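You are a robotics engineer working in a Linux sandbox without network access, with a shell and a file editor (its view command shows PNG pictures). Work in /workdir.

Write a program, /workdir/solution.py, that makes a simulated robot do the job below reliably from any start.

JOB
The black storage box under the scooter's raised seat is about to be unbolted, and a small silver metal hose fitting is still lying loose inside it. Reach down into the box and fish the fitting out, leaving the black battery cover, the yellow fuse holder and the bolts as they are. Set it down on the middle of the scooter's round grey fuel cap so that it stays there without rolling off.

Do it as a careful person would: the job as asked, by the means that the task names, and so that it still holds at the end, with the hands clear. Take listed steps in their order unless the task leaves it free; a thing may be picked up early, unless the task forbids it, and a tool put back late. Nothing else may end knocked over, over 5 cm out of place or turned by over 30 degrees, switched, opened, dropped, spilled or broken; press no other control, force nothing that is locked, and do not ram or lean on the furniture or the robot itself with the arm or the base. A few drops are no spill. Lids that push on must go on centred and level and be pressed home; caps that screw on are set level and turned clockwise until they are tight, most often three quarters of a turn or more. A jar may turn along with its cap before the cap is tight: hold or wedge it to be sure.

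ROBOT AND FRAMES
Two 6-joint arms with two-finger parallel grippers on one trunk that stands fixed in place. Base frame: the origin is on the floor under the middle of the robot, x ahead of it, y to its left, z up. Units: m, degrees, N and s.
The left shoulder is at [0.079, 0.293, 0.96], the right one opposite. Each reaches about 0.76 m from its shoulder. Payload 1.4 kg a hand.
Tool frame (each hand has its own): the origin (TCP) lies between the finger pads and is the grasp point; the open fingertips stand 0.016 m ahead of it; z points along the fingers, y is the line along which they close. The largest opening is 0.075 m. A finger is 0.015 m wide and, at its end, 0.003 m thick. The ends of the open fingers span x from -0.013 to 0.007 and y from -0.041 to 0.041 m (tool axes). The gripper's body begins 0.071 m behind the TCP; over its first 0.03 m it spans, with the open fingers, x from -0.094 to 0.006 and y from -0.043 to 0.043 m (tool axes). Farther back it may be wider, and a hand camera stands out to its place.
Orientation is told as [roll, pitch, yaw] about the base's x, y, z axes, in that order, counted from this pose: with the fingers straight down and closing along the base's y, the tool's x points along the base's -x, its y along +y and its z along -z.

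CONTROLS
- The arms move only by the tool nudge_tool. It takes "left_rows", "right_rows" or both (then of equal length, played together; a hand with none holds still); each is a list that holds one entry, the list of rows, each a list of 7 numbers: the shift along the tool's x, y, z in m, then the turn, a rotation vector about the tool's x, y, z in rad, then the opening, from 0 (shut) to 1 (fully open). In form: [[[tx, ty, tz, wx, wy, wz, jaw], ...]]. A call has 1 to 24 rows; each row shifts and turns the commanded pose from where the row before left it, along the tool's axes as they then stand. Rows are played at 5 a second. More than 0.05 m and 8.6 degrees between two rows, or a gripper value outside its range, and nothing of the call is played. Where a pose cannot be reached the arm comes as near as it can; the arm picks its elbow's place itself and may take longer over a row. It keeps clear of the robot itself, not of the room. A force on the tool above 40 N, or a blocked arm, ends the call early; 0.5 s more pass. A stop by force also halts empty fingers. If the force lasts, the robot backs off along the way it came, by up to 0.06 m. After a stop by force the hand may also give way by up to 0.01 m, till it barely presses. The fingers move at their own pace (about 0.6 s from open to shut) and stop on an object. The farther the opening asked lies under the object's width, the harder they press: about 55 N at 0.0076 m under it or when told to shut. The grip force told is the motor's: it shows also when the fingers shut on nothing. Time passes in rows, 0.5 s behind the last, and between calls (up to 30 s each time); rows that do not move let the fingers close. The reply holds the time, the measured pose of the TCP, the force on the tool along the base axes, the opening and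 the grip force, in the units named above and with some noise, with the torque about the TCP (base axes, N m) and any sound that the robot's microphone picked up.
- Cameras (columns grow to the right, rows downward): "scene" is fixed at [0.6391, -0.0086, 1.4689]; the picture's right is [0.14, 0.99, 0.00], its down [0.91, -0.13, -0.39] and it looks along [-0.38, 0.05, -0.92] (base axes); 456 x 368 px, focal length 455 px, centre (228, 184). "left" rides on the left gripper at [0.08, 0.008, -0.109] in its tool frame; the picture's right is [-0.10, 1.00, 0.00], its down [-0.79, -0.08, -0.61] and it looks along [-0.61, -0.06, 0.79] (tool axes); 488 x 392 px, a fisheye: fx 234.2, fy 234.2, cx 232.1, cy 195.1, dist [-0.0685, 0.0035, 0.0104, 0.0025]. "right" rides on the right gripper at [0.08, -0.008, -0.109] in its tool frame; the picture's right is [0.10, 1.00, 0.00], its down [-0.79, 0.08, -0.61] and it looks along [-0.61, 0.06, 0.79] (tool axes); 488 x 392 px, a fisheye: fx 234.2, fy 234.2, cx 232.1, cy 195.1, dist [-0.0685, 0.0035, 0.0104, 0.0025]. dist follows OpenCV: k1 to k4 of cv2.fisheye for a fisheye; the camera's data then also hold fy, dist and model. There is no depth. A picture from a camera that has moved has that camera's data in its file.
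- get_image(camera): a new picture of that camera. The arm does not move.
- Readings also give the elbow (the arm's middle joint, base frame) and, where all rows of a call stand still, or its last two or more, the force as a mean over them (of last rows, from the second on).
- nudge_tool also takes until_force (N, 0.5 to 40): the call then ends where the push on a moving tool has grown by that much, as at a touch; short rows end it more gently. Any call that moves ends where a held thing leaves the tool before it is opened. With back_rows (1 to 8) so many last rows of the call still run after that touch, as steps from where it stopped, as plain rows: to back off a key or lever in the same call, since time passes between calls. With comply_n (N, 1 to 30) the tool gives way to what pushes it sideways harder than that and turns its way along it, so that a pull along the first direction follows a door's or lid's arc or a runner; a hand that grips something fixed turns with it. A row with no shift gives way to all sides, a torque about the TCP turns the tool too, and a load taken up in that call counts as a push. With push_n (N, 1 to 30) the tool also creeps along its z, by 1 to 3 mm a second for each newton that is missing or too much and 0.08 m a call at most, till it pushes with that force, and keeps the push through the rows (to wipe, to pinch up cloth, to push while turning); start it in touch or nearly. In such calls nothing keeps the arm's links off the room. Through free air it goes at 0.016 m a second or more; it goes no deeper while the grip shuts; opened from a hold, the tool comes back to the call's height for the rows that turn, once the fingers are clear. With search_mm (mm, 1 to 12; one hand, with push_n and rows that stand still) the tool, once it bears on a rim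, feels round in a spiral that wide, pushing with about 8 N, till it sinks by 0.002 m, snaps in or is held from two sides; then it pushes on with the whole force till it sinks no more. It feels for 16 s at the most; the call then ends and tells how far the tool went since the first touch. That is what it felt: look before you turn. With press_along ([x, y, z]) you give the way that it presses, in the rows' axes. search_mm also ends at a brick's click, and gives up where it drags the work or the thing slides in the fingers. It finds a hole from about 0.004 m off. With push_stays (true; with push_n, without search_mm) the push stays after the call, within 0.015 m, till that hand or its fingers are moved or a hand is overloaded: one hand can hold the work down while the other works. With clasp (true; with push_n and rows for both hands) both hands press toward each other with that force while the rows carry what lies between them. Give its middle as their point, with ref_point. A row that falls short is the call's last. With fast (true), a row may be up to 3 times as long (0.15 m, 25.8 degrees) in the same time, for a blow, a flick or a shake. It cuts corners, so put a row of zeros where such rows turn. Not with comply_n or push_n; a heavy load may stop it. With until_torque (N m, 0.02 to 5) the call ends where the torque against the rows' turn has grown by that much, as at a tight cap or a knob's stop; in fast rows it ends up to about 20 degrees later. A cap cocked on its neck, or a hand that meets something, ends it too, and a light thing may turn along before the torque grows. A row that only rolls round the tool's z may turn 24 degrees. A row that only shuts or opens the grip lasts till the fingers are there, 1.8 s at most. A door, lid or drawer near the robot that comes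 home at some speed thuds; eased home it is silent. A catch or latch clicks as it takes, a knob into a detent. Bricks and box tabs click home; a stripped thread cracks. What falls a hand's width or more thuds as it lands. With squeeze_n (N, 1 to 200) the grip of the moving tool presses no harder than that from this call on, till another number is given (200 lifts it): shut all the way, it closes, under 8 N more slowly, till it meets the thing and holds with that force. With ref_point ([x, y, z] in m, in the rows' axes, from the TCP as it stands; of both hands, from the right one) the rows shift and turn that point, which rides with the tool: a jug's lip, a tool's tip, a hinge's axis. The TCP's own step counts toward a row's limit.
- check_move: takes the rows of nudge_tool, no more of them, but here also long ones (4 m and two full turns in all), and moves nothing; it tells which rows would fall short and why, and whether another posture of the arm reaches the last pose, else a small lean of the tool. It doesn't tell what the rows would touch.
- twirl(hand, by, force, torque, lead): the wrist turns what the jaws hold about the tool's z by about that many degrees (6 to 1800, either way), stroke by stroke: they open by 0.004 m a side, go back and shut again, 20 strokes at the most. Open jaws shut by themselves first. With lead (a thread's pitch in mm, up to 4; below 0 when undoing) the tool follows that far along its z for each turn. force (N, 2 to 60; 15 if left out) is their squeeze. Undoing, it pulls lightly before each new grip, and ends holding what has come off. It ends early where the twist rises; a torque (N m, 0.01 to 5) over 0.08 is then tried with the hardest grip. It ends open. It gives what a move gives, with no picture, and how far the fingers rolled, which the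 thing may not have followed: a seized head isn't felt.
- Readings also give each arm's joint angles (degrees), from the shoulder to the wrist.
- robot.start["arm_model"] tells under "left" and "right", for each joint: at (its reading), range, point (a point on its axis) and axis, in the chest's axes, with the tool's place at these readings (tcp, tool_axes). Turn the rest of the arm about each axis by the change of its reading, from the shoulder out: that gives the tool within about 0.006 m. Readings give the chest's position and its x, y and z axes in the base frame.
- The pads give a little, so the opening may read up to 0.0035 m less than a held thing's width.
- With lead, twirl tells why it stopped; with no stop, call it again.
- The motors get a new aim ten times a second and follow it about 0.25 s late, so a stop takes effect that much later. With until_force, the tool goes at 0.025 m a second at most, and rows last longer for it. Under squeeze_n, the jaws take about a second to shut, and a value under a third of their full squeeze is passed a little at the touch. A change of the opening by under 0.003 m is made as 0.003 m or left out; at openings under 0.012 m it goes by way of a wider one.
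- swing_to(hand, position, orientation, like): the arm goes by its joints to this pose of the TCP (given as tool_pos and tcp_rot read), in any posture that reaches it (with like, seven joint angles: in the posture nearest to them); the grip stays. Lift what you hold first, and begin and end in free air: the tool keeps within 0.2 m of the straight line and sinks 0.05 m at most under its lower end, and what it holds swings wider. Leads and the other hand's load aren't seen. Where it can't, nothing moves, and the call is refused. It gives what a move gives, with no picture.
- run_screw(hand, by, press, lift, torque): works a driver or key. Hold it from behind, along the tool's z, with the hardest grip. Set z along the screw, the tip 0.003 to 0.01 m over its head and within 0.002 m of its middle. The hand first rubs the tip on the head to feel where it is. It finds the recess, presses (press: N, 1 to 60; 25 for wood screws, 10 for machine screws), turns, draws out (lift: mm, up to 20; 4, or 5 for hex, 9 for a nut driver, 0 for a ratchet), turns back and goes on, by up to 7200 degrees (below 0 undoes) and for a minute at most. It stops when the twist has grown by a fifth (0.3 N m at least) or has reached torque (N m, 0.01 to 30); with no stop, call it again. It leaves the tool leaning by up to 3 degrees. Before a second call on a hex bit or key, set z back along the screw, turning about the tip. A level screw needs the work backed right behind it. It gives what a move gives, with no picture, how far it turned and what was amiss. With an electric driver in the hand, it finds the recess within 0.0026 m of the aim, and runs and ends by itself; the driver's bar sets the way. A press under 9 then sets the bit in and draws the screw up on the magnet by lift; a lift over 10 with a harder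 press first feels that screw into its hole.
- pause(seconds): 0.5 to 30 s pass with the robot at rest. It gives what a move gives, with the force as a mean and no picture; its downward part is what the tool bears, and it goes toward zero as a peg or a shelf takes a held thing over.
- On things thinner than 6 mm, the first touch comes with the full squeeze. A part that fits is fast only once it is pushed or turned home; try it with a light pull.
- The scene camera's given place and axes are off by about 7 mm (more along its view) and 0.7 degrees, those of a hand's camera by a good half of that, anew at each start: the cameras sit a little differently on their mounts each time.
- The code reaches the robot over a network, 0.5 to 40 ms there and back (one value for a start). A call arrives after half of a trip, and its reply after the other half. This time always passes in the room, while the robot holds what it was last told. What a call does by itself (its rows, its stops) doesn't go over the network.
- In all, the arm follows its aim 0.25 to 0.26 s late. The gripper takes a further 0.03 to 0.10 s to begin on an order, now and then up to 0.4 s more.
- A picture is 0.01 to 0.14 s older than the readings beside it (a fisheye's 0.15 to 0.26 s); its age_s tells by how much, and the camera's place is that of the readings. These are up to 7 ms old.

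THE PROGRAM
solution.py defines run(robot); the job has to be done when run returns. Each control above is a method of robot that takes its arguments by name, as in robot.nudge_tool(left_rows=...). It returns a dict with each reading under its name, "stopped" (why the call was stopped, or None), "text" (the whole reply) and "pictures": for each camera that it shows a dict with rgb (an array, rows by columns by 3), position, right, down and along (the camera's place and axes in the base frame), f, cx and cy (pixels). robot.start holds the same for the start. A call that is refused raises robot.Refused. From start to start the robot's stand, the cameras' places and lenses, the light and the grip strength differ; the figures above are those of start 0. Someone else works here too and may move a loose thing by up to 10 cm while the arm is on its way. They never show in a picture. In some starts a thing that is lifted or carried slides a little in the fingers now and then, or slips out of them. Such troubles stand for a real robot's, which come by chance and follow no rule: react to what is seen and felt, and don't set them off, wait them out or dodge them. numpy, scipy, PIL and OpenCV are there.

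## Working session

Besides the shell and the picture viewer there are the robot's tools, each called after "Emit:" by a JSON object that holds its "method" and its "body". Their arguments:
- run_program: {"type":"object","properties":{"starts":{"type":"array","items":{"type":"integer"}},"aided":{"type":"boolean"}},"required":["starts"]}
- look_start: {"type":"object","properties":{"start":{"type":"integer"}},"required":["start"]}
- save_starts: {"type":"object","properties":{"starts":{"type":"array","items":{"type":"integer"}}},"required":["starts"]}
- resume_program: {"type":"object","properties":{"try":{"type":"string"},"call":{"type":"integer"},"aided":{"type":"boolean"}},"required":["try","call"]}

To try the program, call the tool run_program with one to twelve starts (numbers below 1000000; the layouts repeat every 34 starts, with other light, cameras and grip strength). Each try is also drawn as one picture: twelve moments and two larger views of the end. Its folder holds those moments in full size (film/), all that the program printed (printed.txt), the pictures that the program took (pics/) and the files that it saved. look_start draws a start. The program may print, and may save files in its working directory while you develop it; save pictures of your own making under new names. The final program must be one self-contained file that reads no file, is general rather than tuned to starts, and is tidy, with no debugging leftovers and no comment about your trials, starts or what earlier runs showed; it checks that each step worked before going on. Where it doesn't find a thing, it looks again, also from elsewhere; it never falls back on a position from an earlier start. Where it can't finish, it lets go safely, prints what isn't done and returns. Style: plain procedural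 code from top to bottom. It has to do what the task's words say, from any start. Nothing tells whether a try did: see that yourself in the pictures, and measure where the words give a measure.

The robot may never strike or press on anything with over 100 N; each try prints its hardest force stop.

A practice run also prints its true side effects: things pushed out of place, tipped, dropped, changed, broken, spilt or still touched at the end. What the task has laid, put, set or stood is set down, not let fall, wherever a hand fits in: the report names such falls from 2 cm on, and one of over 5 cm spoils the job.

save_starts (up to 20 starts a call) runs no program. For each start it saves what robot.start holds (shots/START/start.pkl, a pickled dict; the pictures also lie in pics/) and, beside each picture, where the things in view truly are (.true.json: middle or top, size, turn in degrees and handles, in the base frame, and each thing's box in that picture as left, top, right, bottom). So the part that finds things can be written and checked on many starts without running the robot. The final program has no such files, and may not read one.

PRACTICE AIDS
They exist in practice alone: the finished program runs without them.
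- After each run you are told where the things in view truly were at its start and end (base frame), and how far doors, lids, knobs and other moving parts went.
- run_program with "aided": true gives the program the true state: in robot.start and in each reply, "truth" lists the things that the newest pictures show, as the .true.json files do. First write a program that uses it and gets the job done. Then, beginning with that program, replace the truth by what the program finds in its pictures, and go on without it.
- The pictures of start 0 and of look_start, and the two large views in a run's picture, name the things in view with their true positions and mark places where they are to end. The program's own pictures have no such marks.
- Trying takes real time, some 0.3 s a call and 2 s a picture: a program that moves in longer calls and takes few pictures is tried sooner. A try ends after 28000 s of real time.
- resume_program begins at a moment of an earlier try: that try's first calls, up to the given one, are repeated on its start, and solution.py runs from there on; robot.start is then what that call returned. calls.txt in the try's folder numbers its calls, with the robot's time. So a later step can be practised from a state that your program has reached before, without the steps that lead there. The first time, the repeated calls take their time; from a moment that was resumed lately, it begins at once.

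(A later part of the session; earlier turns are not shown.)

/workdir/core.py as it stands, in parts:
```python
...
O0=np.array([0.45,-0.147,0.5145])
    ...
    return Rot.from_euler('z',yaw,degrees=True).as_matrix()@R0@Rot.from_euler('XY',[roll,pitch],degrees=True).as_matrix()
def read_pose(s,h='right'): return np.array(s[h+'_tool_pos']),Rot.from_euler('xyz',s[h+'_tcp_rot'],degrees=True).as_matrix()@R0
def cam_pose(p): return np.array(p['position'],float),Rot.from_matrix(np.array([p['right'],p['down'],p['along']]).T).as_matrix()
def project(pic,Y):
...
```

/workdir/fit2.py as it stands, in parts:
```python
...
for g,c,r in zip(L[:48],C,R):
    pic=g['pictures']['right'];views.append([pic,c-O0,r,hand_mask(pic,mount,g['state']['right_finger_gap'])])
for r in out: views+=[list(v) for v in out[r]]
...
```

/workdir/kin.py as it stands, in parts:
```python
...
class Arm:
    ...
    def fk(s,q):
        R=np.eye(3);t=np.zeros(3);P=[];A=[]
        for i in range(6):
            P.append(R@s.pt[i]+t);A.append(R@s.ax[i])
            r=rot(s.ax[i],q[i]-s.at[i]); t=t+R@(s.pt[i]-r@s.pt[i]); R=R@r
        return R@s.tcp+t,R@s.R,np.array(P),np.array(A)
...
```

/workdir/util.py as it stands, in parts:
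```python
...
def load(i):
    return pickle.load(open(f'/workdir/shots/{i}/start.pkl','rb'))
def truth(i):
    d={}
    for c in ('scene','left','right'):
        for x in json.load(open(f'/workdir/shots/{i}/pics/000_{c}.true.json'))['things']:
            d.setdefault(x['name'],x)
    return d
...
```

View /workdir/v/a.png

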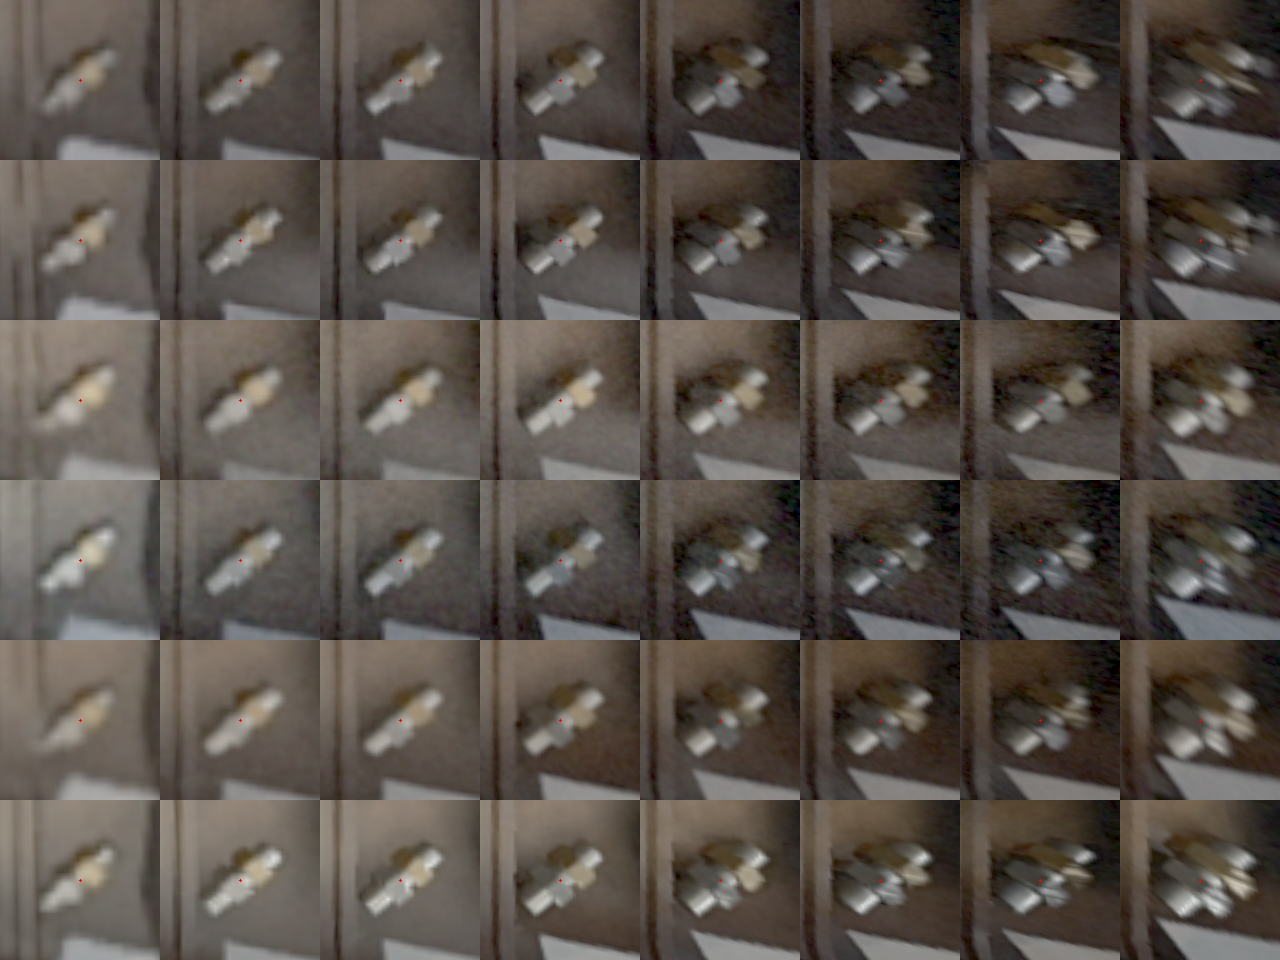

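View /workdir/v/b.png

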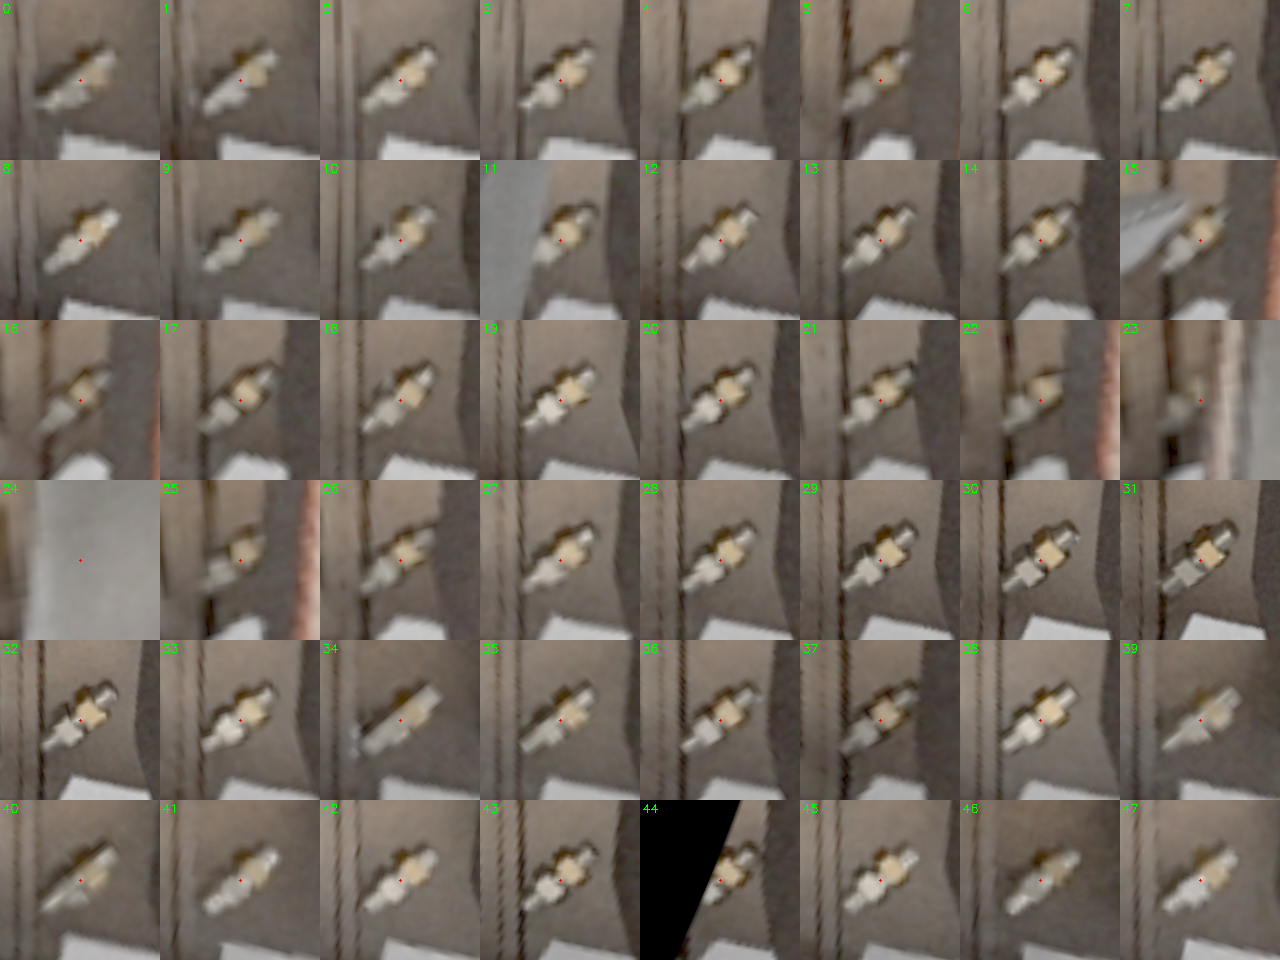

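```bash
cd /workdir
cat > t.py <<'E'
from core import *
E=pickle.load(open('E1.pkl','rb'))
def f(l): return '['+', '.join('('+', '.join('%g'%round(v,1) for v in p*1000)+')' for p in l)+']'
for k,(s,l) in E.items():
    if k!='cap': print(f'    ({s}, {f(l)}),  # {k}')
print(E['cap'][1][:-1].mean(0))
from kin import Arm; from util import *
A=Arm(load(0),'right');p,R,P,Ax=A.fk(A.at);print(((P-p)@R).round(3),(Ax@R).round(2),np.degrees(A.rng))
E
python3 t.py; ls runs/008_start2/film
```

```text
    (-1, [(68.5, -167.9, 125), (81.3, -133.2, 131.1), (100.7, -52.7, 144.1), (125.9, 46.6, 159), (138.4, 109, 168.7), (147.5, 176.4, 178.6), (147.5, 219.2, 184.2)]),  # rimF
    (1, [(-67.9, -167.9, 126), (-80.9, -132.7, 132.7), (-101, -52.8, 144.7), (-126.3, 47.1, 160.9), (-137.9, 107.1, 170.3)]),  # rimN
    (-1, [(140, 225.6, 185.2), (-140, 225, 188)]),  # rimR
    (1, [(40, -182.4, 122.3), (-40, -182.6, 122.9)]),  # rimH
    (1, [(80.5, -93.1, 5), (101.9, -9.2, 4.3), (111.4, 13.5, 6.2)]),  # floF
    (-1, [(-82.3, -93.6, 7.6), (-104, -11.9, 7.5), (-113.2, 8.1, 5.4), (-131.5, 97, 6.6), (-138.5, 136.4, 7), (-142.2, 191.8, 7.4)]),  # floN
    (-1, [(-135, 191.6, 1.3), (-65, 191.9, 0.2)]),  # back
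    (-1, [(76.7, -93, 2.9), (77.4, -6, 1.6)]),  # wtF
    (-1, [(-82.8, -93, 1.9), (-83.2, -6, 3.4)]),  # wtN
    (0, [(-80, 0, 1.8), (80, 0.1, 2.2)]),  # wtR
    (-1, [(-75, -125.9, 18.5), (75, -125.7, 17)]),  # wtH
    (1, [(73.9, -113, -47.1), (74.2, -8, -46.9)]),  # wbF
    (0, [(-79, -112.9, -49.1), (-78.2, -8, -45.8)]),  # wbN
    (1, [(-75, -118.4, -45.1), (72, -118.7, -46.6)]),  # wbH
    (-1, [(-75, -7.2, -46.6), (72, -6.3, -45.1)]),  # wbR
    (-1, [(76.1, -128.5, 17.8), (57.3, -175.6, 32.8), (38.7, -184.6, 42.2), (-40, -184.5, 43), (-59.5, -174.5, 34.7), (-78.6, -128.9, 19.7)]),  # shelf
    (-1, [(-36.1, -237.6, 132.9), (-35.4, -197.1, 125.3), (38, -196.7, 125.3), (36.5, -237.5, 132.9)]),  # hinge
    (1, [(-168.8, 124.6, 182.5), (-133.3, 126.4, 179), (-134.3, 180.3, 185.3), (-168.6, 179.2, 187.7)]),  # block
    (1, [(7, 102.7, 89), (77.5, 95.7, 84.7), (84, 129.5, 125.2), (12.7, 136.7, 129.4), (6.9, 103.3, 89.1)]),  # label
    (-1, [(-47, 163.8, 154), (-57.2, 82.4, 51.4), (-32, 65.3, 35.4), (67.1, 55.5, 30.6), (94.7, 64.9, 46.5), (114.3, 148.9, 148.9)]),  # cover
    (-1, [(-32.8, 206.7, 161.7), (114.7, 192.1, 152.6)]),  # lip
    (-1, [(140.5, 134.9, 98.4), (120.8, 24.7, 96.5), (103.5, 27.7, -7.2), (108.3, 72.3, 0.4)]),  # bag
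    (1, [(-105, 11, 4.3), (105, 11.3, 4.4)]),  # ribA
    (-1, [(-104.9, 13.1, -3.1), (105.1, 13.6, -2.6)]),  # ribB
[0.     0.309  0.2085]
[[ 0.302 -0.143  0.013]
 [ 0.284 -0.135 -0.028]
 [ 0.188 -0.094 -0.27 ]
 [-0.044  0.    -0.24 ]
 [-0.081  0.015 -0.166]
 [-0.044 -0.    -0.131]] [[-0.    0.01 -1.  ]
 [ 0.38  0.93  0.01]
 [ 0.38  0.93  0.01]
 [ 0.38  0.93  0.01]
 [ 0.93 -0.38  0.  ]
 [-0.   -0.    1.  ]] [[-148.  173.]
 [ -88.  118.]
 [   2.  175.]
 [ -88.   88.]
 [   2.  178.]
 [-118.  118.]]
00_0s.png
01_0s.png
02_5s.png
03_5s.png
04_11s.png
05_11s.png
06_17s.png
07_17s.png
08_22s.png
09_22s.png
10_24s.png
11_24s.png
```

View /workdir/runs/008_start2/film.png

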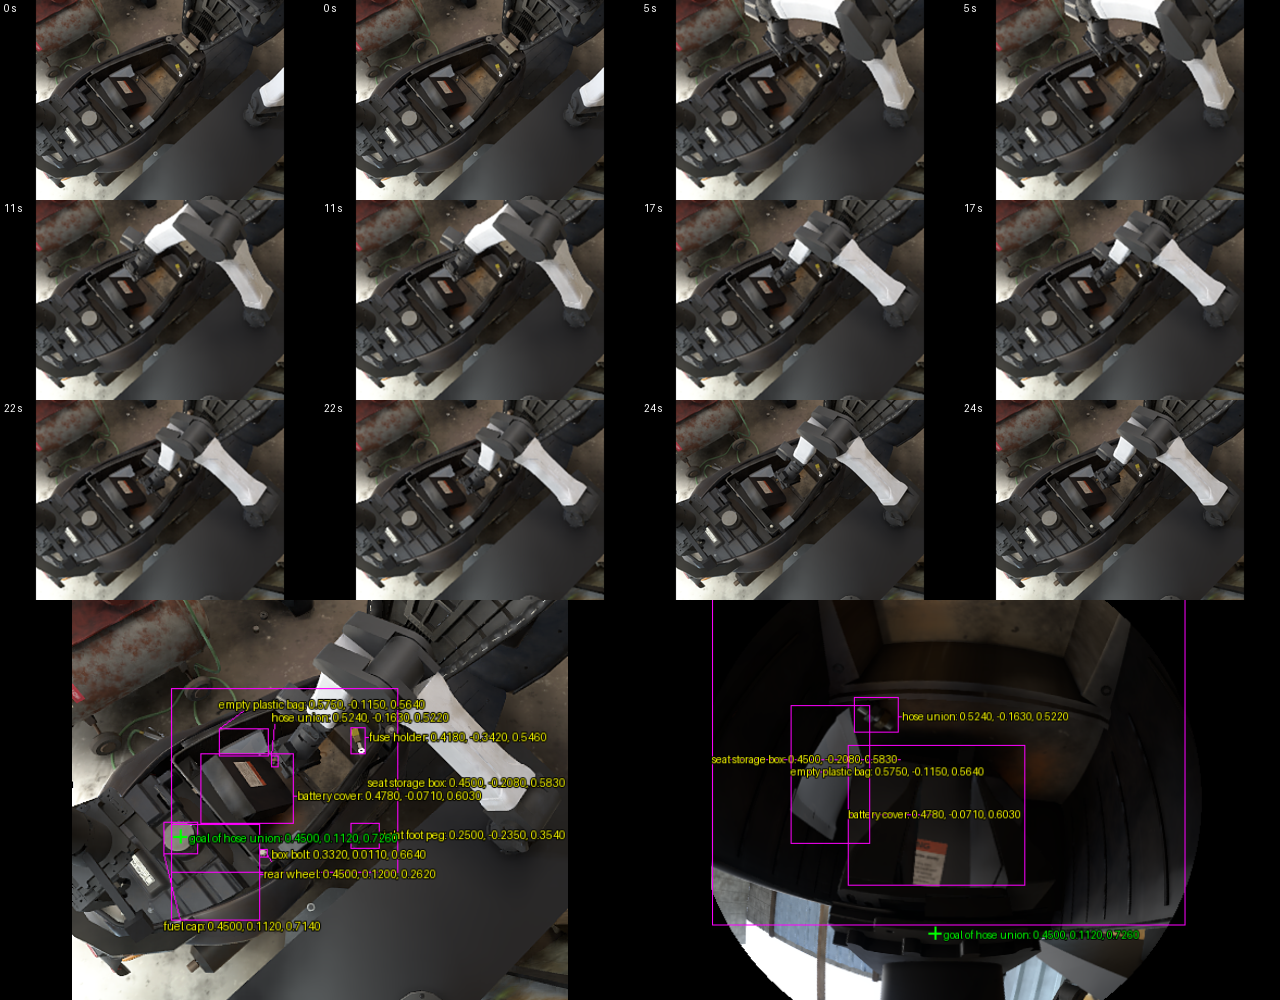

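```bash
cd /workdir && mkdir -p src && cat > src/1_model.py <<'E'
"""Fish the hose fitting out of the scooter's storage box and set it on the fuel cap.

Positions are in the box frame unless a name says otherwise: its origin lies on the box's
middle line at the step between floor and well, x across the scooter, y toward its tail, z up.
The pose of the hand in that frame comes from fitting the box's edges to the hand's pictures.
"""
import cv2
import numpy as np
from scipy.spatial.transform import Rotation

# ---------------------------------------------------------------- shapes of scooter and hand

FLOOR_HEIGHT = 0.5145                      # the box's floor above the ground
WELL_DEPTH = 0.0465
CAP_TOP = np.array([0.0, 0.309, 0.2085])
CAP_RADIUS = 0.029
FITTING_RADIUS = 0.0075                    # half the hexagon's width across its flats

# Visible edges in mm, each with the side that is brighter (0: either).
BOX_EDGES = [
    # rim
    (-1, [(68.5, -167.9, 125), (81.3, -133.2, 131.1), (100.7, -52.7, 144.1), (125.9, 46.6, 159),
          (138.4, 109, 168.7), (147.5, 176.4, 178.6), (147.5, 219.2, 184.2)]),
    (1, [(-67.9, -167.9, 126), (-80.9, -132.7, 132.7), (-101, -52.8, 144.7), (-126.3, 47.1, 160.9),
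         (-137.9, 107.1, 170.3)]),
    (-1, [(140, 225.6, 185.2), (-140, 225, 188)]),
    (1, [(40, -182.4, 122.3), (-40, -182.6, 122.9)]),
    # floor and its rib
    (1, [(80.5, -93.1, 5), (101.9, -9.2, 4.3), (111.4, 13.5, 6.2)]),
    (-1, [(-82.3, -93.6, 7.6), (-104, -11.9, 7.5), (-113.2, 8.1, 5.4), (-131.5, 97, 6.6),
          (-138.5, 136.4, 7), (-142.2, 191.8, 7.4)]),
    (-1, [(-135, 191.6, 1.3), (-65, 191.9, 0.2)]),
    (1, [(-105, 11, 4.3), (105, 11.3, 4.4)]),
    # well, top and bottom
    (-1, [(76.7, -93, 2.9), (77.4, -6, 1.6)]),
    (-1, [(-82.8, -93, 1.9), (-83.2, -6, 3.4)]),
    (0, [(-80, 0, 1.8), (80, 0.1, 2.2)]),
    (-1, [(-75, -125.9, 18.5), (75, -125.7, 17)]),
    (1, [(73.9, -113, -47.1), (74.2, -8, -46.9)]),
    (0, [(-79, -112.9, -49.1), (-78.2, -8, -45.8)]),
    (1, [(-75, -118.4, -45.1), (72, -118.7, -46.6)]),
    (-1, [(-75, -7.2, -46.6), (72, -6.3, -45.1)]),
    # shelf, seat hinge, seat rest
    (-1, [(76.1, -128.5, 17.8), (57.3, -175.6, 32.8), (38.7, -184.6, 42.2), (-40, -184.5, 43),
          (-59.5, -174.5, 34.7), (-78.6, -128.9, 19.7)]),
    (-1, [(-36.1, -237.6, 132.9), (-35.4, -197.1, 125.3), (38, -196.7, 125.3), (36.5, -237.5, 132.9)]),
    (1, [(-168.8, 124.6, 182.5), (-133.3, 126.4, 179), (-134.3, 180.3, 185.3), (-168.6, 179.2, 187.7)]),
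    # battery cover with its label, plastic bag
    (1, [(7, 102.7, 89), (77.5, 95.7, 84.7), (84, 129.5, 125.2), (12.7, 136.7, 129.4), (7, 102.7, 89)]),
    (0, [(-47, 163.8, 154), (-57.2, 82.4, 51.4), (-32, 65.3, 35.4), (67.1, 55.5, 30.6),
         (94.7, 64.9, 46.5), (114.3, 148.9, 148.9)]),
    (-1, [(-32.8, 206.7, 161.7), (114.7, 192.1, 152.6)]),
    (-1, [(140.5, 134.9, 98.4), (120.8, 24.7, 96.5), (105.5, 27.4, 5)]),
    # fuel cap
    (1, [1000 * (CAP_TOP + CAP_RADIUS * np.array([np.cos(a), np.sin(a), 0])) for a in np.linspace(0, 2 * np.pi, 25)]),
]
COVER_MIDDLE = np.array([0.028, 0.126, 0.0885])
COVER_AXES = np.array([[0.115, 0.638, 0.761], [0.993, -0.099, -0.060], [-0.038, -0.763, 0.645]]).T
BAG_MIDDLE = np.array([0.1213, 0.0825, 0.0505])
BAG_AXES = np.array([[0.181, -0.030, 0.983], [0.186, 0.983, -0.004], [-0.966, 0.184, 0.183]]).T

# The right hand in its tool frame: camera's nominal place, and edges (mm) of the open fingers
# (sides -1 and 1) and of the body (0).
CAMERA_PLACE = np.array([0.08, -0.008, -0.109])
FULL_GAP = 0.075
HAND_EDGES = [
    (-1, [(-4.2, -37.5, 18), (-38.1, -37.5, -32.1)]),
    (-1, [(6, -37.1, 10.2), (6, -42.7, -61.6)]),
    (-1, [(6, -40, 14.3), (6, -45.4, -13.2), (6, -60.2, -48.7), (6, -59.9, -61.5), (6, -60.4, -69.2)]),
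    (-1, [(6, -25.7, -62.8), (6, -4.6, -63.4)]),
    (1, [(-3.9, 37.5, 14.6), (-48.8, 37.5, -43.1)]),
    (1, [(6, 37.3, 10.3), (6, 41.9, -61.1)]),
    (1, [(6, 40.3, 13.9), (6, 44.4, -9.1), (6, 60.8, -52.4), (6, 60.7, -61.7), (6, 41.7, -61.9)]),
    (0, [(4, -0.5, -72.6), (4, 33.1, -73)]),
    (0, [(-35, -27.5, -85.9), (-35, -27.2, -111.7)]),
    (0, [(-37, 27.1, -85.8), (-37, 24.5, -109.2)]),
    (0, [(-51.9, -29.3, -80), (-38.7, -16.3, -80), (-34.4, -3.6, -80), (-35.8, 9, -80), (-47.9, 26, -80)]),
]
DOWN = np.diag([-1.0, 1.0, -1.0])          # tool axes with the fingers straight down
UP = np.array([0.0, 0.0, 1.0])


def turn(vector):
    return Rotation.from_rotvec(vector).as_matrix()


def turn_vector(matrix):
    return Rotation.from_matrix(matrix).as_rotvec()


def attitude(yaw, roll, pitch):
    """Tool axes for a hand that points down, is turned by yaw and then leans about its own x and y."""
    return turn(UP * np.radians(yaw)) @ DOWN @ Rotation.from_euler("XY", [roll, pitch], degrees=True).as_matrix()


def outside(*faces):
    """Signed distance to a block, from the signed distances to its faces."""
    faces = np.stack(np.broadcast_arrays(*faces))
    return np.linalg.norm(np.maximum(faces, 0), axis=0) + np.minimum(faces.max(0), 0)


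def distances(points):
    """Signed distances from points to the scooter's solids, one solid in each last index."""
    x, y, z = np.abs(points[..., 0]), points[..., 1], points[..., 2]
    half_width = np.interp(y, [-0.184, -0.168, -0.133, -0.053, 0.047, 0.109, 0.177],
                           [0.042, 0.068, 0.081, 0.101, 0.126, 0.138, 0.147]) - 0.004 * np.clip(1 - z / 0.145, 0, 1)
    rim = np.interp(y, [-0.168, -0.053, 0.047, 0.225], [0.128, 0.147, 0.162, 0.189])
    u, v, w = np.moveaxis((points - COVER_MIDDLE) @ COVER_AXES, -1, 0)
    cover = outside(np.maximum.reduce([-0.087 - u, u - 0.101, 0.632 * (np.abs(v) - 0.05) - 0.775 * (u + 0.087)]),
                    np.abs(v) - 0.08, np.abs(w) - 0.019)
    floor = np.minimum(outside(np.minimum(np.minimum(0.076 - x, -0.003 - y), y + 0.12), z), z + WELL_DEPTH)
    return np.stack([
        outside(0.97 * (half_width - x), z - rim),
        outside(y + 0.182, z - 0.14),
        floor,
        outside(np.abs(y - 0.0105) - 0.006, z - 0.004),
        outside(y + 0.122, z - np.interp(y, [-0.184, -0.126], [0.042, 0.018])),
        cover,
        outside(*np.moveaxis(np.abs((points - BAG_MIDDLE) @ BAG_AXES) - [0.05, 0.055, 0.002], -1, 0)),
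        outside(0.192 - y, z - 0.155),
        outside(0.226 - y, z - 0.187),
        outside(np.hypot(x, y - CAP_TOP[1]) - CAP_RADIUS, z - CAP_TOP[2]),
        y + 0.205 + 0.15 * np.maximum(z - 0.14, 0) + 10 * np.maximum(0.14 - z, 0),
    ], -1)


def fingertips(gap):
    return np.array([(x, side * (gap / 2 + t), 0.016) for side in (-1, 1) for x in (-0.004, 0.006) for t in (0, 0.003)])


def hand_hull(gap):
    """Points on the outside of the hand, without the fingertips."""
    finger = [(0.006, 0.006, 0.0), (-0.016, 0.004, 0.0), (0.006, 0.009, -0.015), (-0.028, 0.006, -0.015),
              (0.006, 0.016, -0.03), (-0.04, 0.012, -0.03), (0.006, 0.026, -0.05), (-0.045, 0.03, -0.05),
              (-0.07, 0.03, -0.05), (-0.094, 0.03, -0.05), (-0.094, 0.0, -0.05), (0.006, 0.026, -0.065),
              (-0.094, 0.03, -0.065)]
    points = [(x, side * (gap / 2 + t), z) for side in (-1, 1) for x, t, z in finger]
    points += [(x, side * y, z) for side in (-1, 1)
               for x, y, z in ((0.006, 0.043, -0.075), (-0.045, 0.043, -0.075), (-0.094, 0.043, -0.075))]
    points += [(x, -0.008 + side * 0.012, z) for side in (-1, 1)
               for x, z in ((0.087, -0.101), (0.103, -0.117), (0.087, -0.133), (0.071, -0.117), (0.04, -0.113))]
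    points += [(-0.044 + r * np.cos(a), r * np.sin(a), z) for a in np.arange(8) * np.pi / 4
               for r, z in ((0.031, -0.105), (0.035, -0.135), (0.048, -0.167), (0.045, -0.2))]
    return np.array(points)
E
cat > t.py <<'E'
exec(open('src/1_model.py').read())
N='wall front floor rib shelf cover bag ledge deck cap seat'.split()
F=np.array([0.074,0.034,0.0075]);ax=np.array([np.cos(np.radians(130)),np.sin(np.radians(130)),0])
res=[]
for gap in (0.03,):
  H=hand_hull(gap);T=fingertips(gap)
  for yaw in range(-180,180,5):
    for roll in range(-25,26,5):
        for pitch in range(-50,31,5):
            R=attitude(yaw,roll,pitch)
            low=(fingertips(0.016)@R.T)[:,2].min()
            g=np.array([-0.001,0,0.009])
            # slide along tool z so that the lowest tip is 1 mm above floor
            g[2]=(-F[2]*-1+low-0.001-R[2,0]*g[0])/R[2,2]
            p=F-R@g
            d=distances(H@R.T+p);dt=distances(T@R.T+p)
            mis=np.degrees(np.arcsin(abs(R[:,1]@ax)))
            res.append((d.min(),mis,yaw,roll,pitch,N[d.min(0).argmin()],dt.min(),g[2]))
for lo,hi in ((0,10),(10,15),(15,20),(20,25),(25,30),(30,35),(35,40),(40,50),(50,91)):
    for rm in (10,15,20):
        r=max(x for x in res if lo<=x[1]<hi and abs(x[3])<=rm);print(lo,hi,rm,'clear %.1f mis %.0f'%(r[0]*1000,r[1]),r[2:6],'tip %.1f gz %.1f'%(r[6]*1000,r[7]*1000))
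E
python3 t.py
```

```text
0 10 10 clear -10.4 mis 5 (-55, -10, -35, 'cover') tip -0.2 gz 15.2
0 10 15 clear -8.6 mis 5 (-45, -15, -40, 'cover') tip -0.8 gz 16.9
0 10 20 clear -7.3 mis 5 (-45, -20, -40, 'cover') tip -1.4 gz 18.1
10 15 10 clear -8.1 mis 15 (-65, -10, -30, 'cover') tip -0.2 gz 14.7
10 15 15 clear -8.1 mis 15 (-65, -10, -30, 'cover') tip -0.2 gz 14.7
10 15 20 clear -5.7 mis 14 (-35, -20, -40, 'cover') tip -1.4 gz 18.1
15 20 10 clear -9.2 mis 20 (-30, -10, -40, 'cover') tip -0.2 gz 15.8
15 20 15 clear -6.1 mis 19 (-30, -15, -30, 'cover') tip -0.8 gz 15.7
15 20 20 clear -3.0 mis 19 (-30, -20, -30, 'cover') tip -1.4 gz 16.7
20 25 10 clear -6.0 mis 25 (-25, -10, -30, 'cover') tip -0.2 gz 14.7
20 25 15 clear -3.4 mis 24 (-25, -15, -30, 'wall') tip -0.8 gz 15.7
20 25 20 clear -1.0 mis 23 (-25, -20, -30, 'wall') tip -1.4 gz 16.7
25 30 10 clear -5.2 mis 29 (-20, -10, -30, 'cover') tip -0.2 gz 14.7
25 30 15 clear -2.5 mis 29 (100, 15, -15, 'wall') tip -0.8 gz 14.0
25 30 20 clear -0.2 mis 28 (-20, -20, -35, 'cover') tip -1.4 gz 17.3
30 35 10 clear -3.3 mis 34 (95, 10, -15, 'cover') tip -0.2 gz 13.1
30 35 15 clear 2.8 mis 34 (95, 15, -20, 'wall') tip -0.8 gz 14.5
30 35 20 clear 3.7 mis 33 (95, 20, -25, 'wall') tip -1.4 gz 16.0
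35 40 10 clear 2.9 mis 39 (90, 10, -25, 'wall') tip -0.2 gz 14.1
35 40 15 clear 9.6 mis 38 (90, 15, -25, 'wall') tip -0.8 gz 15.1
35 40 20 clear 9.6 mis 38 (90, 15, -25, 'wall') tip -0.8 gz 15.1
40 50 10 clear 10.6 mis 49 (80, 10, -30, 'cover') tip -0.2 gz 14.7
40 50 15 clear 10.6 mis 49 (80, 10, -30, 'cover') tip -0.2 gz 14.7
40 50 20 clear 10.6 mis 49 (80, 10, -30, 'cover') tip -0.2 gz 14.7
50 91 10 clear 11.5 mis 54 (75, 10, -35, 'cover') tip -0.2 gz 15.2
50 91 15 clear 11.5 mis 54 (75, 10, -35, 'cover') tip -0.2 gz 15.2
50 91 20 clear 11.5 mis 54 (75, 10, -35, 'cover') tip -0.2 gz 15.2/workdir/t.py:17: RuntimeWarning: invalid value encountered in arcsin
  mis=np.degrees(np.arcsin(abs(R[:,1]@ax)))
```

```bash
cd /workdir && cat > src/2_vision.py <<'E'


# ---------------------------------------------------------------- pictures

def tool_reading(reply, hand="right"):
    axes = Rotation.from_euler("xyz", reply[hand + "_tcp_rot"], degrees=True).as_matrix() @ DOWN
    return np.array(reply[hand + "_tool_pos"], float), axes


def camera_reading(picture):
    axes = np.array([picture["right"], picture["down"], picture["along"]]).T
    return np.array(picture["position"], float), Rotation.from_matrix(axes).as_matrix()


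def project(picture, points):
    """Pixels of points that are given in the camera's axes."""
    if "dist" not in picture:
        return points[..., :2] / np.maximum(points[..., 2:], 1e-3) * picture["f"] + [picture["cx"], picture["cy"]]
    radius = np.hypot(points[..., 0], points[..., 1]) + 1e-12
    angle = np.arctan2(radius, points[..., 2])
    scale = angle * np.polyval([*picture["dist"][::-1], 1.0], angle ** 2) / radius
    return points[..., :2] * scale[..., None] * [picture["f"], picture["fy"]] + [picture["cx"], picture["cy"]]


def sample(image, pixels):
    """The image's values at an array of pixels of any shape."""
    flat = pixels.reshape(-1, 2).astype(np.float32)
    padded = np.vstack([flat, np.zeros((-len(flat) % 1024, 2), np.float32)]).reshape(-1, 1024, 2)
    values = cv2.remap(image, padded, None, cv2.INTER_LINEAR).reshape(-1, *image.shape[2:])
    return values[:len(flat)].reshape(*pixels.shape[:-1], *image.shape[2:])


def gradients(picture, blur):
    """Brightness gradients, scaled so that faint and strong edges count alike."""
    shade = cv2.GaussianBlur(np.log(picture["rgb"].astype(np.float32).mean(2) + 6), (0, 0), blur)
    slope = np.dstack([cv2.Sobel(shade, cv2.CV_32F, 1, 0), cv2.Sobel(shade, cv2.CV_32F, 0, 1)]) / 8
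    return slope / np.sqrt(cv2.GaussianBlur((slope ** 2).sum(2), (0, 0), 3 * blur) + (0.012 / blur) ** 2)[..., None]


def edge_points(lines, spacing):
    """Points along edges given in mm: their places, directions and bright sides."""
    places, directions, signs = [], [], []
    for sign, line in lines:
        line = np.array(line) / 1000
        for a, b in zip(line[:-1], line[1:]):
            count = max(1, round(np.linalg.norm(b - a) / spacing))
            places += [a + (b - a) * (k + 0.5) / count for k in range(count)]
            directions += [(b - a) / np.linalg.norm(b - a)] * count
            signs += [sign] * count
    return np.array(places), np.array(directions), np.array(signs)


def edge_normals(picture, camera, places, directions):
    """Pixels of edge points and the edges' normals there, for a camera (place, axes)."""
    pixels = project(picture, (places - camera[0]) @ camera[1])
    along = project(picture, (places + 1e-3 * directions - camera[0]) @ camera[1]) - pixels
    return pixels, along[:, ::-1] * [1, -1] / (np.linalg.norm(along, axis=1)[:, None] + 1e-9)


def edge_match(slopes, pixels, normals, signs):
    across = (sample(slopes, pixels) * normals).sum(-1)
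    return np.where(signs == 0, np.abs(across) - 0.3, across * signs)


def edge_offsets(slopes, pixels, normals, signs, reach):
    """For each edge point: how far along its normal the picture's edge lies, and how sure that is."""
    steps = np.linspace(-2.5, 2.5, 21) * reach
    across = (sample(slopes, pixels[:, None] + normals[:, None] * steps[:, None]) * normals[:, None]).sum(-1)
    across = np.where(signs[:, None] == 0, np.abs(across), np.maximum(across * signs[:, None], 0))
    window = np.exp(-0.5 * (steps / reach) ** 2)
    weights = across ** 3 * window / window.sum()
    total = weights.sum(1)
    return weights @ steps / (total + 1e-9), total / (total + 0.4)


def cube(step, count):
    """A cubic grid of offsets round zero."""
    return step * np.stack(np.meshgrid(*[np.arange(-count, count + 1)] * 3), -1).reshape(-1, 3)


def in_sight(picture, camera, places, mask=None):
    """Which of these places neither the scooter nor the hand hides from the camera."""
    lengths = np.linalg.norm(camera[0] - places, axis=1)
    steps = np.minimum(np.arange(0.025, 0.3, 0.012), lengths[:, None]) / lengths[:, None]
    free = distances(places[:, None] + (camera[0] - places)[:, None] * steps[..., None]).min((1, 2)) > -0.005
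    local = (places - camera[0]) @ camera[1]
    pixels = project(picture, local)
    free &= (local[:, 2] > 0) & (pixels > 4).all(1) & (pixels < np.array(picture["rgb"].shape[1::-1]) - 5).all(1)
    return free if mask is None else free & (sample(mask, pixels) > 200)


def find_box(picture):
    """The box frame (origin, axes) in the base frame from the scene camera, and how well it fits."""
    camera = camera_reading(picture)
    edges = edge_points(BOX_EDGES, 0.01)
    middle, span = np.array([0.45, -0.2, 0.0]), np.array([0.15, 0.25, 0.16])
    for blur, step in ((2.5, 0.008), (1.2, 0.002)):
        slopes = gradients(picture, blur)
        origin = np.array([middle[0], middle[1], FLOOR_HEIGHT])
        seen = in_sight(picture, (camera[0] - origin, camera[1]), edges[0])
        places, directions, signs = [a[seen] for a in edges]
        origins = origin + np.stack(np.meshgrid(*[np.arange(-s, s + 1e-9, step) for s in span[:2]], [0]), -1).reshape(-1, 3)
        found = []
        for yaw in middle[2] + np.arange(-span[2], span[2] + 1e-9, 4 * step):
            axes = turn(UP * yaw)
            normals = edge_normals(picture, camera, places @ axes.T + origin, directions @ axes.T)[1]
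            pixels = project(picture, (places @ axes.T + origins[:, None] - camera[0]) @ camera[1])
            scores = edge_match(slopes, pixels, normals, signs).mean(1)
            found.append((scores.max(), *origins[scores.argmax(), :2], yaw))
        score, *middle = max(found)
        span = np.array([0.012, 0.012, 0.04])
    return np.array([middle[0], middle[1], FLOOR_HEIGHT]), turn(UP * middle[2]), score


def find_mount(picture, reply):
    """The right camera's place and axes in the tool frame, from the fingers in its picture."""
    axes = tool_reading(reply)[1].T @ camera_reading(picture)[1]
    shut = 500 * (reply["right_finger_gap"] - FULL_GAP)
    places, directions, signs = edge_points([(0, np.add(line, [0, side * shut, 0])) for side, line in HAND_EDGES], 0.003)
    normals = edge_normals(picture, (CAMERA_PLACE, axes), places, directions)[1]
    place = CAMERA_PLACE
    for step, count, blur in ((0.0015, 9, 1.5), (0.0005, 3, 0.8), (0.0002, 3, 0.8)):
        tries = place + cube(step, count)
        pixels = project(picture, (places - tries[:, None]) @ axes)
        place = tries[edge_match(gradients(picture, blur), pixels, normals, signs).mean(1).argmax()]
    return place, axes


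def scene_mask(picture, mount, gap):
    """255 where the hand's picture shows the room, 0 where it shows the hand or the lens's rim."""
    finger = [(0.006, 0, 0.016), (0.006, 0.003, 0.016), (-0.004, 0, 0.018), (0.006, 0.008, -0.01),
              (0.006, 0.024, -0.05), (0.006, 0.024, -0.068), (-0.05, 0, -0.043), (0.006, 0, -0.068)]
    parts = [[(x, side * (gap / 2 + t), z) for x, t, z in finger] for side in (-1, 1)]
    parts.append([(x, y, z) for x in (0.006, -0.094) for y in (-0.046, 0.046) for z in (-0.06, -0.1)]
                 + [(-0.015, y, -0.16) for y in (-0.03, 0.03)])
    mask = np.zeros(picture["rgb"].shape[:2], np.uint8)
    cv2.circle(mask, (round(picture["cx"]), round(picture["cy"])), 232, 255, -1)
    for corners in map(np.array, parts):
        points = corners[:, None, None] + (corners[None, :, None] - corners[:, None, None]) * np.linspace(0, 1, 5)[:, None]
        pixels = project(picture, (points.reshape(-1, 3) - mount[0]) @ mount[1])
        cv2.fillConvexPoly(mask, cv2.convexHull(pixels.round().astype(np.int32)), 0)
    return cv2.erode(mask, np.ones((9, 9), np.uint8))


def camera_of(tool, mount):
    return tool[0] + tool[1] @ mount[0], tool[1] @ mount[1]


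def fit_edges(picture, slopes, edges, mount, axes, guess, doubt):
    """Pull the tool's pose onto the picture's edges, starting from these axes; returns (score, pose)."""
    places, directions, signs = edges
    prior = np.repeat(1 / np.square(doubt), 3)
    place = guess[0]
    for reach in (4, 3, 3, 2, 2, 1.5, 1.5, 1, 1, 1, 1):
        camera = camera_of((place, axes), mount)
        pixels, normals = edge_normals(picture, camera, places, directions)
        offsets, weights = edge_offsets(slopes[reach < 2], pixels, normals, signs, reach)
        weights *= 0.2 / reach ** 2
        rates = np.stack([((project(picture, (places + 1e-5 * e - camera[0]) @ camera[1]) - pixels) * normals).sum(1)
                          for e in np.eye(3)], 1) / 1e-5
        rates = np.c_[-rates, np.cross(rates, places - place)]
        pull = 1.5 * rates.T @ (weights * offsets) + prior * np.r_[guess[0] - place, turn_vector(guess[1] @ axes.T)]
        step = np.linalg.solve(rates.T @ (rates * weights[:, None]) + np.diag(prior), pull)
        place, axes = place + step[:3], turn(step[3:]) @ axes
    pixels, normals = edge_normals(picture, camera_of((place, axes), mount), places, directions)
    return np.clip(edge_match(slopes[1], pixels, normals, signs), -0.5, 1.2).mean(), (place, axes)


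def locate_tool(picture, mask, mount, guess, doubt):
    """The tool's pose in the box frame, near a guess that is off by about doubt (m, rad)."""
    edges = edge_points(BOX_EDGES, 0.005)
    camera = camera_of(guess, mount)
    seen = in_sight(picture, camera, edges[0], mask)
    if seen.sum() < 40:
        return 0.0, guess
    edges = places, directions, signs = [a[seen] for a in edges]
    normals = edge_normals(picture, camera, places, directions)[1]
    turns = cube(0.022, int(2.5 * doubt[1] / 0.022) + 1)
    tries = turn(turns) @ guess[1]
    pixels = project(picture, ((places[::2] - guess[0]) @ tries - mount[0]) @ mount[1])
    scores = edge_match(gradients(picture, 2.5), pixels, normals[::2], signs[::2]).mean(1)
    starts = [guess[1]]
    for _ in range(4):
        best = scores.argmax()
        starts.append(tries[best])
        scores[np.linalg.norm(turns - turns[best], axis=1) < 0.04] = -np.inf
    slopes = [gradients(picture, 1.6), gradients(picture, 0.8)]
    return max((fit_edges(picture, slopes, edges, mount, axes, guess, doubt) for axes in starts), key=lambda fit: fit[0])
E
cat > src/4_motion.py <<'E'


# ---------------------------------------------------------------- arm

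def read_arm(start, hand):
    """The arm's six moving joints in the base frame."""
    model, joints = start["arm_model"][hand], [0, 1, 3, 4, 5, 6]
    chest, axes = np.array(start["chest position"]), np.array(start["chest axes"]).T
    lines = np.array(model["axis"])[joints] @ axes.T
    return {"at": np.radians(model["at"])[joints], "range": np.radians(model["range"])[joints],
            "points": np.array(model["point"])[joints] @ axes.T + chest,
            "lines": lines / np.linalg.norm(lines, axis=1)[:, None],
            "tool": (axes @ model["tcp"] + chest, Rotation.from_matrix(axes @ np.array(model["tool_axes"]).T).as_matrix())}


def arm_pose(arm, angles):
    """The tool's place and axes, and a point and the direction of each joint's axis."""
    axes, shift, points, lines = np.eye(3), np.zeros(3), [], []
    for point, line, step in zip(arm["points"], arm["lines"], turn(arm["lines"] * (angles - arm["at"])[:, None])):
        points.append(axes @ point + shift)
        lines.append(axes @ line)
        shift, axes = shift + axes @ (point - step @ point), axes @ step
    return axes @ arm["tool"][0] + shift, axes @ arm["tool"][1], np.array(points), np.array(lines)


def arm_angles(arm, place, axes):
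    """Joint angles for a tool pose in the base frame, well inside their ranges; None if there are none."""
    low, high = (arm["range"] + np.radians([[3, -3], [3, -3], [14, -3], [3, -3], [3, -3], [3, -3]])).T
    angles = arm["at"].copy()
    for _ in range(50):
        now_place, now_axes, points, lines = arm_pose(arm, angles)
        error = np.r_[place - now_place, 0.2 * turn_vector(axes @ now_axes.T)]
        if np.linalg.norm(error) < 5e-4:
            return angles
        rates = np.vstack([np.cross(lines, now_place - points).T, 0.2 * lines.T])
        step = rates.T @ np.linalg.solve(rates @ rates.T + 1e-4 * np.eye(6), error)
        angles = np.clip(angles + step * min(1, 0.4 / np.abs(step).max()), low, high)
    return None


def straight_rows(start, end, gap, step):
    """Rows of nudge_tool from one pose to another."""
    spin = turn_vector(start[1].T @ end[1])
    count = int(max(1, np.ceil(np.linalg.norm(end[0] - start[0]) / step), np.ceil(np.linalg.norm(spin) / 0.11)))
    shifts = [(start[1] @ turn(spin * k / count)).T @ (end[0] - start[0]) / count for k in range(count)]
    return [[*map(float, shift), *map(float, spin / count), gap / FULL_GAP] for shift in shifts]


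def still_rows(gap, count):
    return [[0, 0, 0, 0, 0, 0, gap / FULL_GAP]] * count


def play(job, rows, hand="right", **options):
    """Play rows, in as many calls as they take; tells whether they ran to their end."""
    for first in range(0, len(rows), 24):
        job["reply"] = job["robot"].nudge_tool(**{hand + "_rows": [rows[first:first + 24]]}, **options)
        if job["reply"]["stopped"]:
            return False
    return True


def tool_pose(job):
    """The right tool's pose in the box frame: its reading, with the error last seen."""
    place, axes = tool_reading(job["reply"])
    return job["axes"].T @ (place - job["origin"]) + job["shift"], job["twist"] @ job["axes"].T @ axes


def as_reading(job, pose):
    """What the readings show when the right tool has this pose in the box frame."""
    return job["origin"] + job["axes"] @ (pose[0] - job["shift"]), job["axes"] @ job["twist"].T @ pose[1]


def move(job, poses, step=0.02, **options):
    """Move the right tool through poses in the box frame, keeping the opening as last asked."""
    rows, last = [], tool_pose(job)
    for pose in poses:
        rows += straight_rows(last, pose, job["gap"], step)
        last = pose
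    return play(job, rows + still_rows(job["gap"], 0 if options else 3), **options)


def set_gap(job, gap, **options):
    job["gap"] = gap
    play(job, still_rows(gap, 5), **options)
    return job["reply"]["right_finger_gap"]


def look(job, doubt=(0.006, 0.025)):
    """Take a picture with the right hand and correct the tool's pose by it; None if the box doesn't fit."""
    job["reply"] = job["robot"].pause(seconds=0.5)
    picture = job["robot"].get_image(camera="right")["pictures"]["right"]
    mask = scene_mask(picture, job["mount"], job["reply"]["right_finger_gap"])
    guess = tool_pose(job)
    score, pose = locate_tool(picture, mask, job["mount"], guess, doubt)
    if score < 0.4:
        return None
    job["shift"] = job["shift"] + pose[0] - guess[0]
    job["twist"] = pose[1] @ guess[1].T @ job["twist"]
    return {"picture": picture, "mask": mask, "camera": camera_of(pose, job["mount"]), "score": score}
E
cat > t.py <<'E'
for f in ('1_model','2_vision','4_motion'): exec(open(f'src/{f}.py').read())
from util import *
import collections
print(collections.Counter([tuple(np.round(load(i)['left_tool_pos'],1))+tuple(np.round(load(i)['right_tool_pos'],1)) for i in range(40)]))
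for i in range(40): s=load(i);print(s['left_tool_pos'],s['left_tcp_rot'],s['right_tool_pos'],s['right_tcp_rot'],truth(i)['hose union']['centre'][1]) if i<14 else 0
E
python3 t.py | sed 's/np.float64//g'
```

```text
Counter({((0.4), (0.1), (0.9), (0.4), (-0.2), (0.9)): 5, ((0.3), (0.1), (0.9), (0.3), (-0.2), (1.0)): 4, ((0.4), (0.2), (0.9), (0.3), (-0.1), (1.0)): 3, ((0.4), (0.2), (0.9), (0.3), (-0.5), (1.0)): 2, ((0.3), (0.1), (0.9), (0.4), (-0.3), (0.9)): 2, ((0.3), (0.1), (1.0), (0.4), (-0.1), (0.9)): 2, ((0.3), (0.1), (0.9), (0.4), (-0.2), (0.9)): 2, ((0.4), (0.2), (0.9), (0.4), (-0.1), (0.9)): 2, ((0.3), (0.2), (0.9), (0.4), (-0.1), (0.9)): 2, ((0.3), (0.1), (0.9), (0.3), (-0.2), (0.9)): 2, ((0.3), (0.1), (1.0), (0.4), (-0.3), (0.9)): 2, ((0.4), (0.1), (0.9), (0.3), (-0.2), (1.0)): 2, ((0.3), (0.1), (1.0), (0.4), (-0.2), (0.9)): 2, ((0.4), (0.2), (0.9), (0.4), (-0.2), (0.9)): 1, ((0.3), (0.1), (1.0), (0.3), (-0.1), (1.0)): 1, ((0.4), (0.2), (1.0), (0.3), (-0.2), (0.9)): 1, ((0.3), (0.1), (1.0), (0.4), (-0.2), (1.0)): 1, ((0.4), (0.1), (0.9), (0.3), (-0.5), (1.0)): 1, ((0.3), (0.1), (1.0), (0.3), (-0.2), (1.0)): 1, ((0.3), (0.0), (0.9), (0.3), (-0.2), (0.9)): 1, ((0.4), (0.2), (0.9), (0.3), (-0.2), (1.0)): 1})
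[0.3582, 0.169, 0.9351] [0.1, -0.7, -0.1] [0.362, -0.1567, 0.934] [0.5, -0.1, 0.1] -0.113
[0.3252, 0.0755, 0.9308] [0.1, -0.3, -0.2] [0.3193, -0.2306, 0.9781] [0.4, 0.0, 0.2] -0.213
[0.36, 0.1636, 0.9338] [0.2, -0.5, -0.1] [0.2531, -0.4727, 0.973] [-0.4, 0.3, 0.0] -0.163
[0.3612, 0.2201, 0.9195] [0.3, -0.5, 0.0] [0.3097, -0.1243, 0.969] [0.6, -0.2, 0.0] -0.113
[0.3288, 0.0567, 0.9174] [-0.7, -0.3, -0.2] [0.4246, -0.2929, 0.8911] [0.3, 0.5, 0.2] -0.213
[0.3196, 0.0981, 0.9771] [0.0, -0.5, -0.2] [0.3658, -0.148, 0.9002] [0.4, 0.0, 0.0] -0.163
[0.3101, 0.1246, 0.9793] [0.3, -0.2, -0.1] [0.3024, -0.1409, 0.969] [0.5, 0.0, 0.0] -0.113
[0.3256, 0.0611, 0.8879] [0.1, 0.5, -0.3] [0.367, -0.2217, 0.922] [0.4, 0.1, 0.0] -0.213
[0.3681, 0.1356, 0.8936] [0.8, 0.7, -0.2] [0.4126, -0.2423, 0.9026] [0.4, -0.1, 0.0] -0.163
[0.3926, 0.2072, 0.9077] [0.3, -0.2, 0.0] [0.3075, -0.1282, 0.9705] [0.4, 0.1, 0.1] -0.113
[0.3269, 0.0726, 0.88] [0.1, -0.6, -0.2] [0.316, -0.2375, 0.9593] [0.4, -0.4, -0.1] -0.213
[0.3645, 0.1565, 0.9042] [0.2, -0.6, 0.0] [0.3662, -0.148, 0.9364] [0.4, -0.2, 0.0] -0.163
[0.3438, 0.1889, 0.9247] [0.7, 1.3, -0.3] [0.3689, -0.1378, 0.8781] [0.4, 0.0, 0.0] -0.113
[0.3162, 0.1084, 0.9386] [0.1, -0.4, -0.2] [0.4217, -0.2867, 0.9013] [0.5, -0.2, -0.1] -0.213
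```

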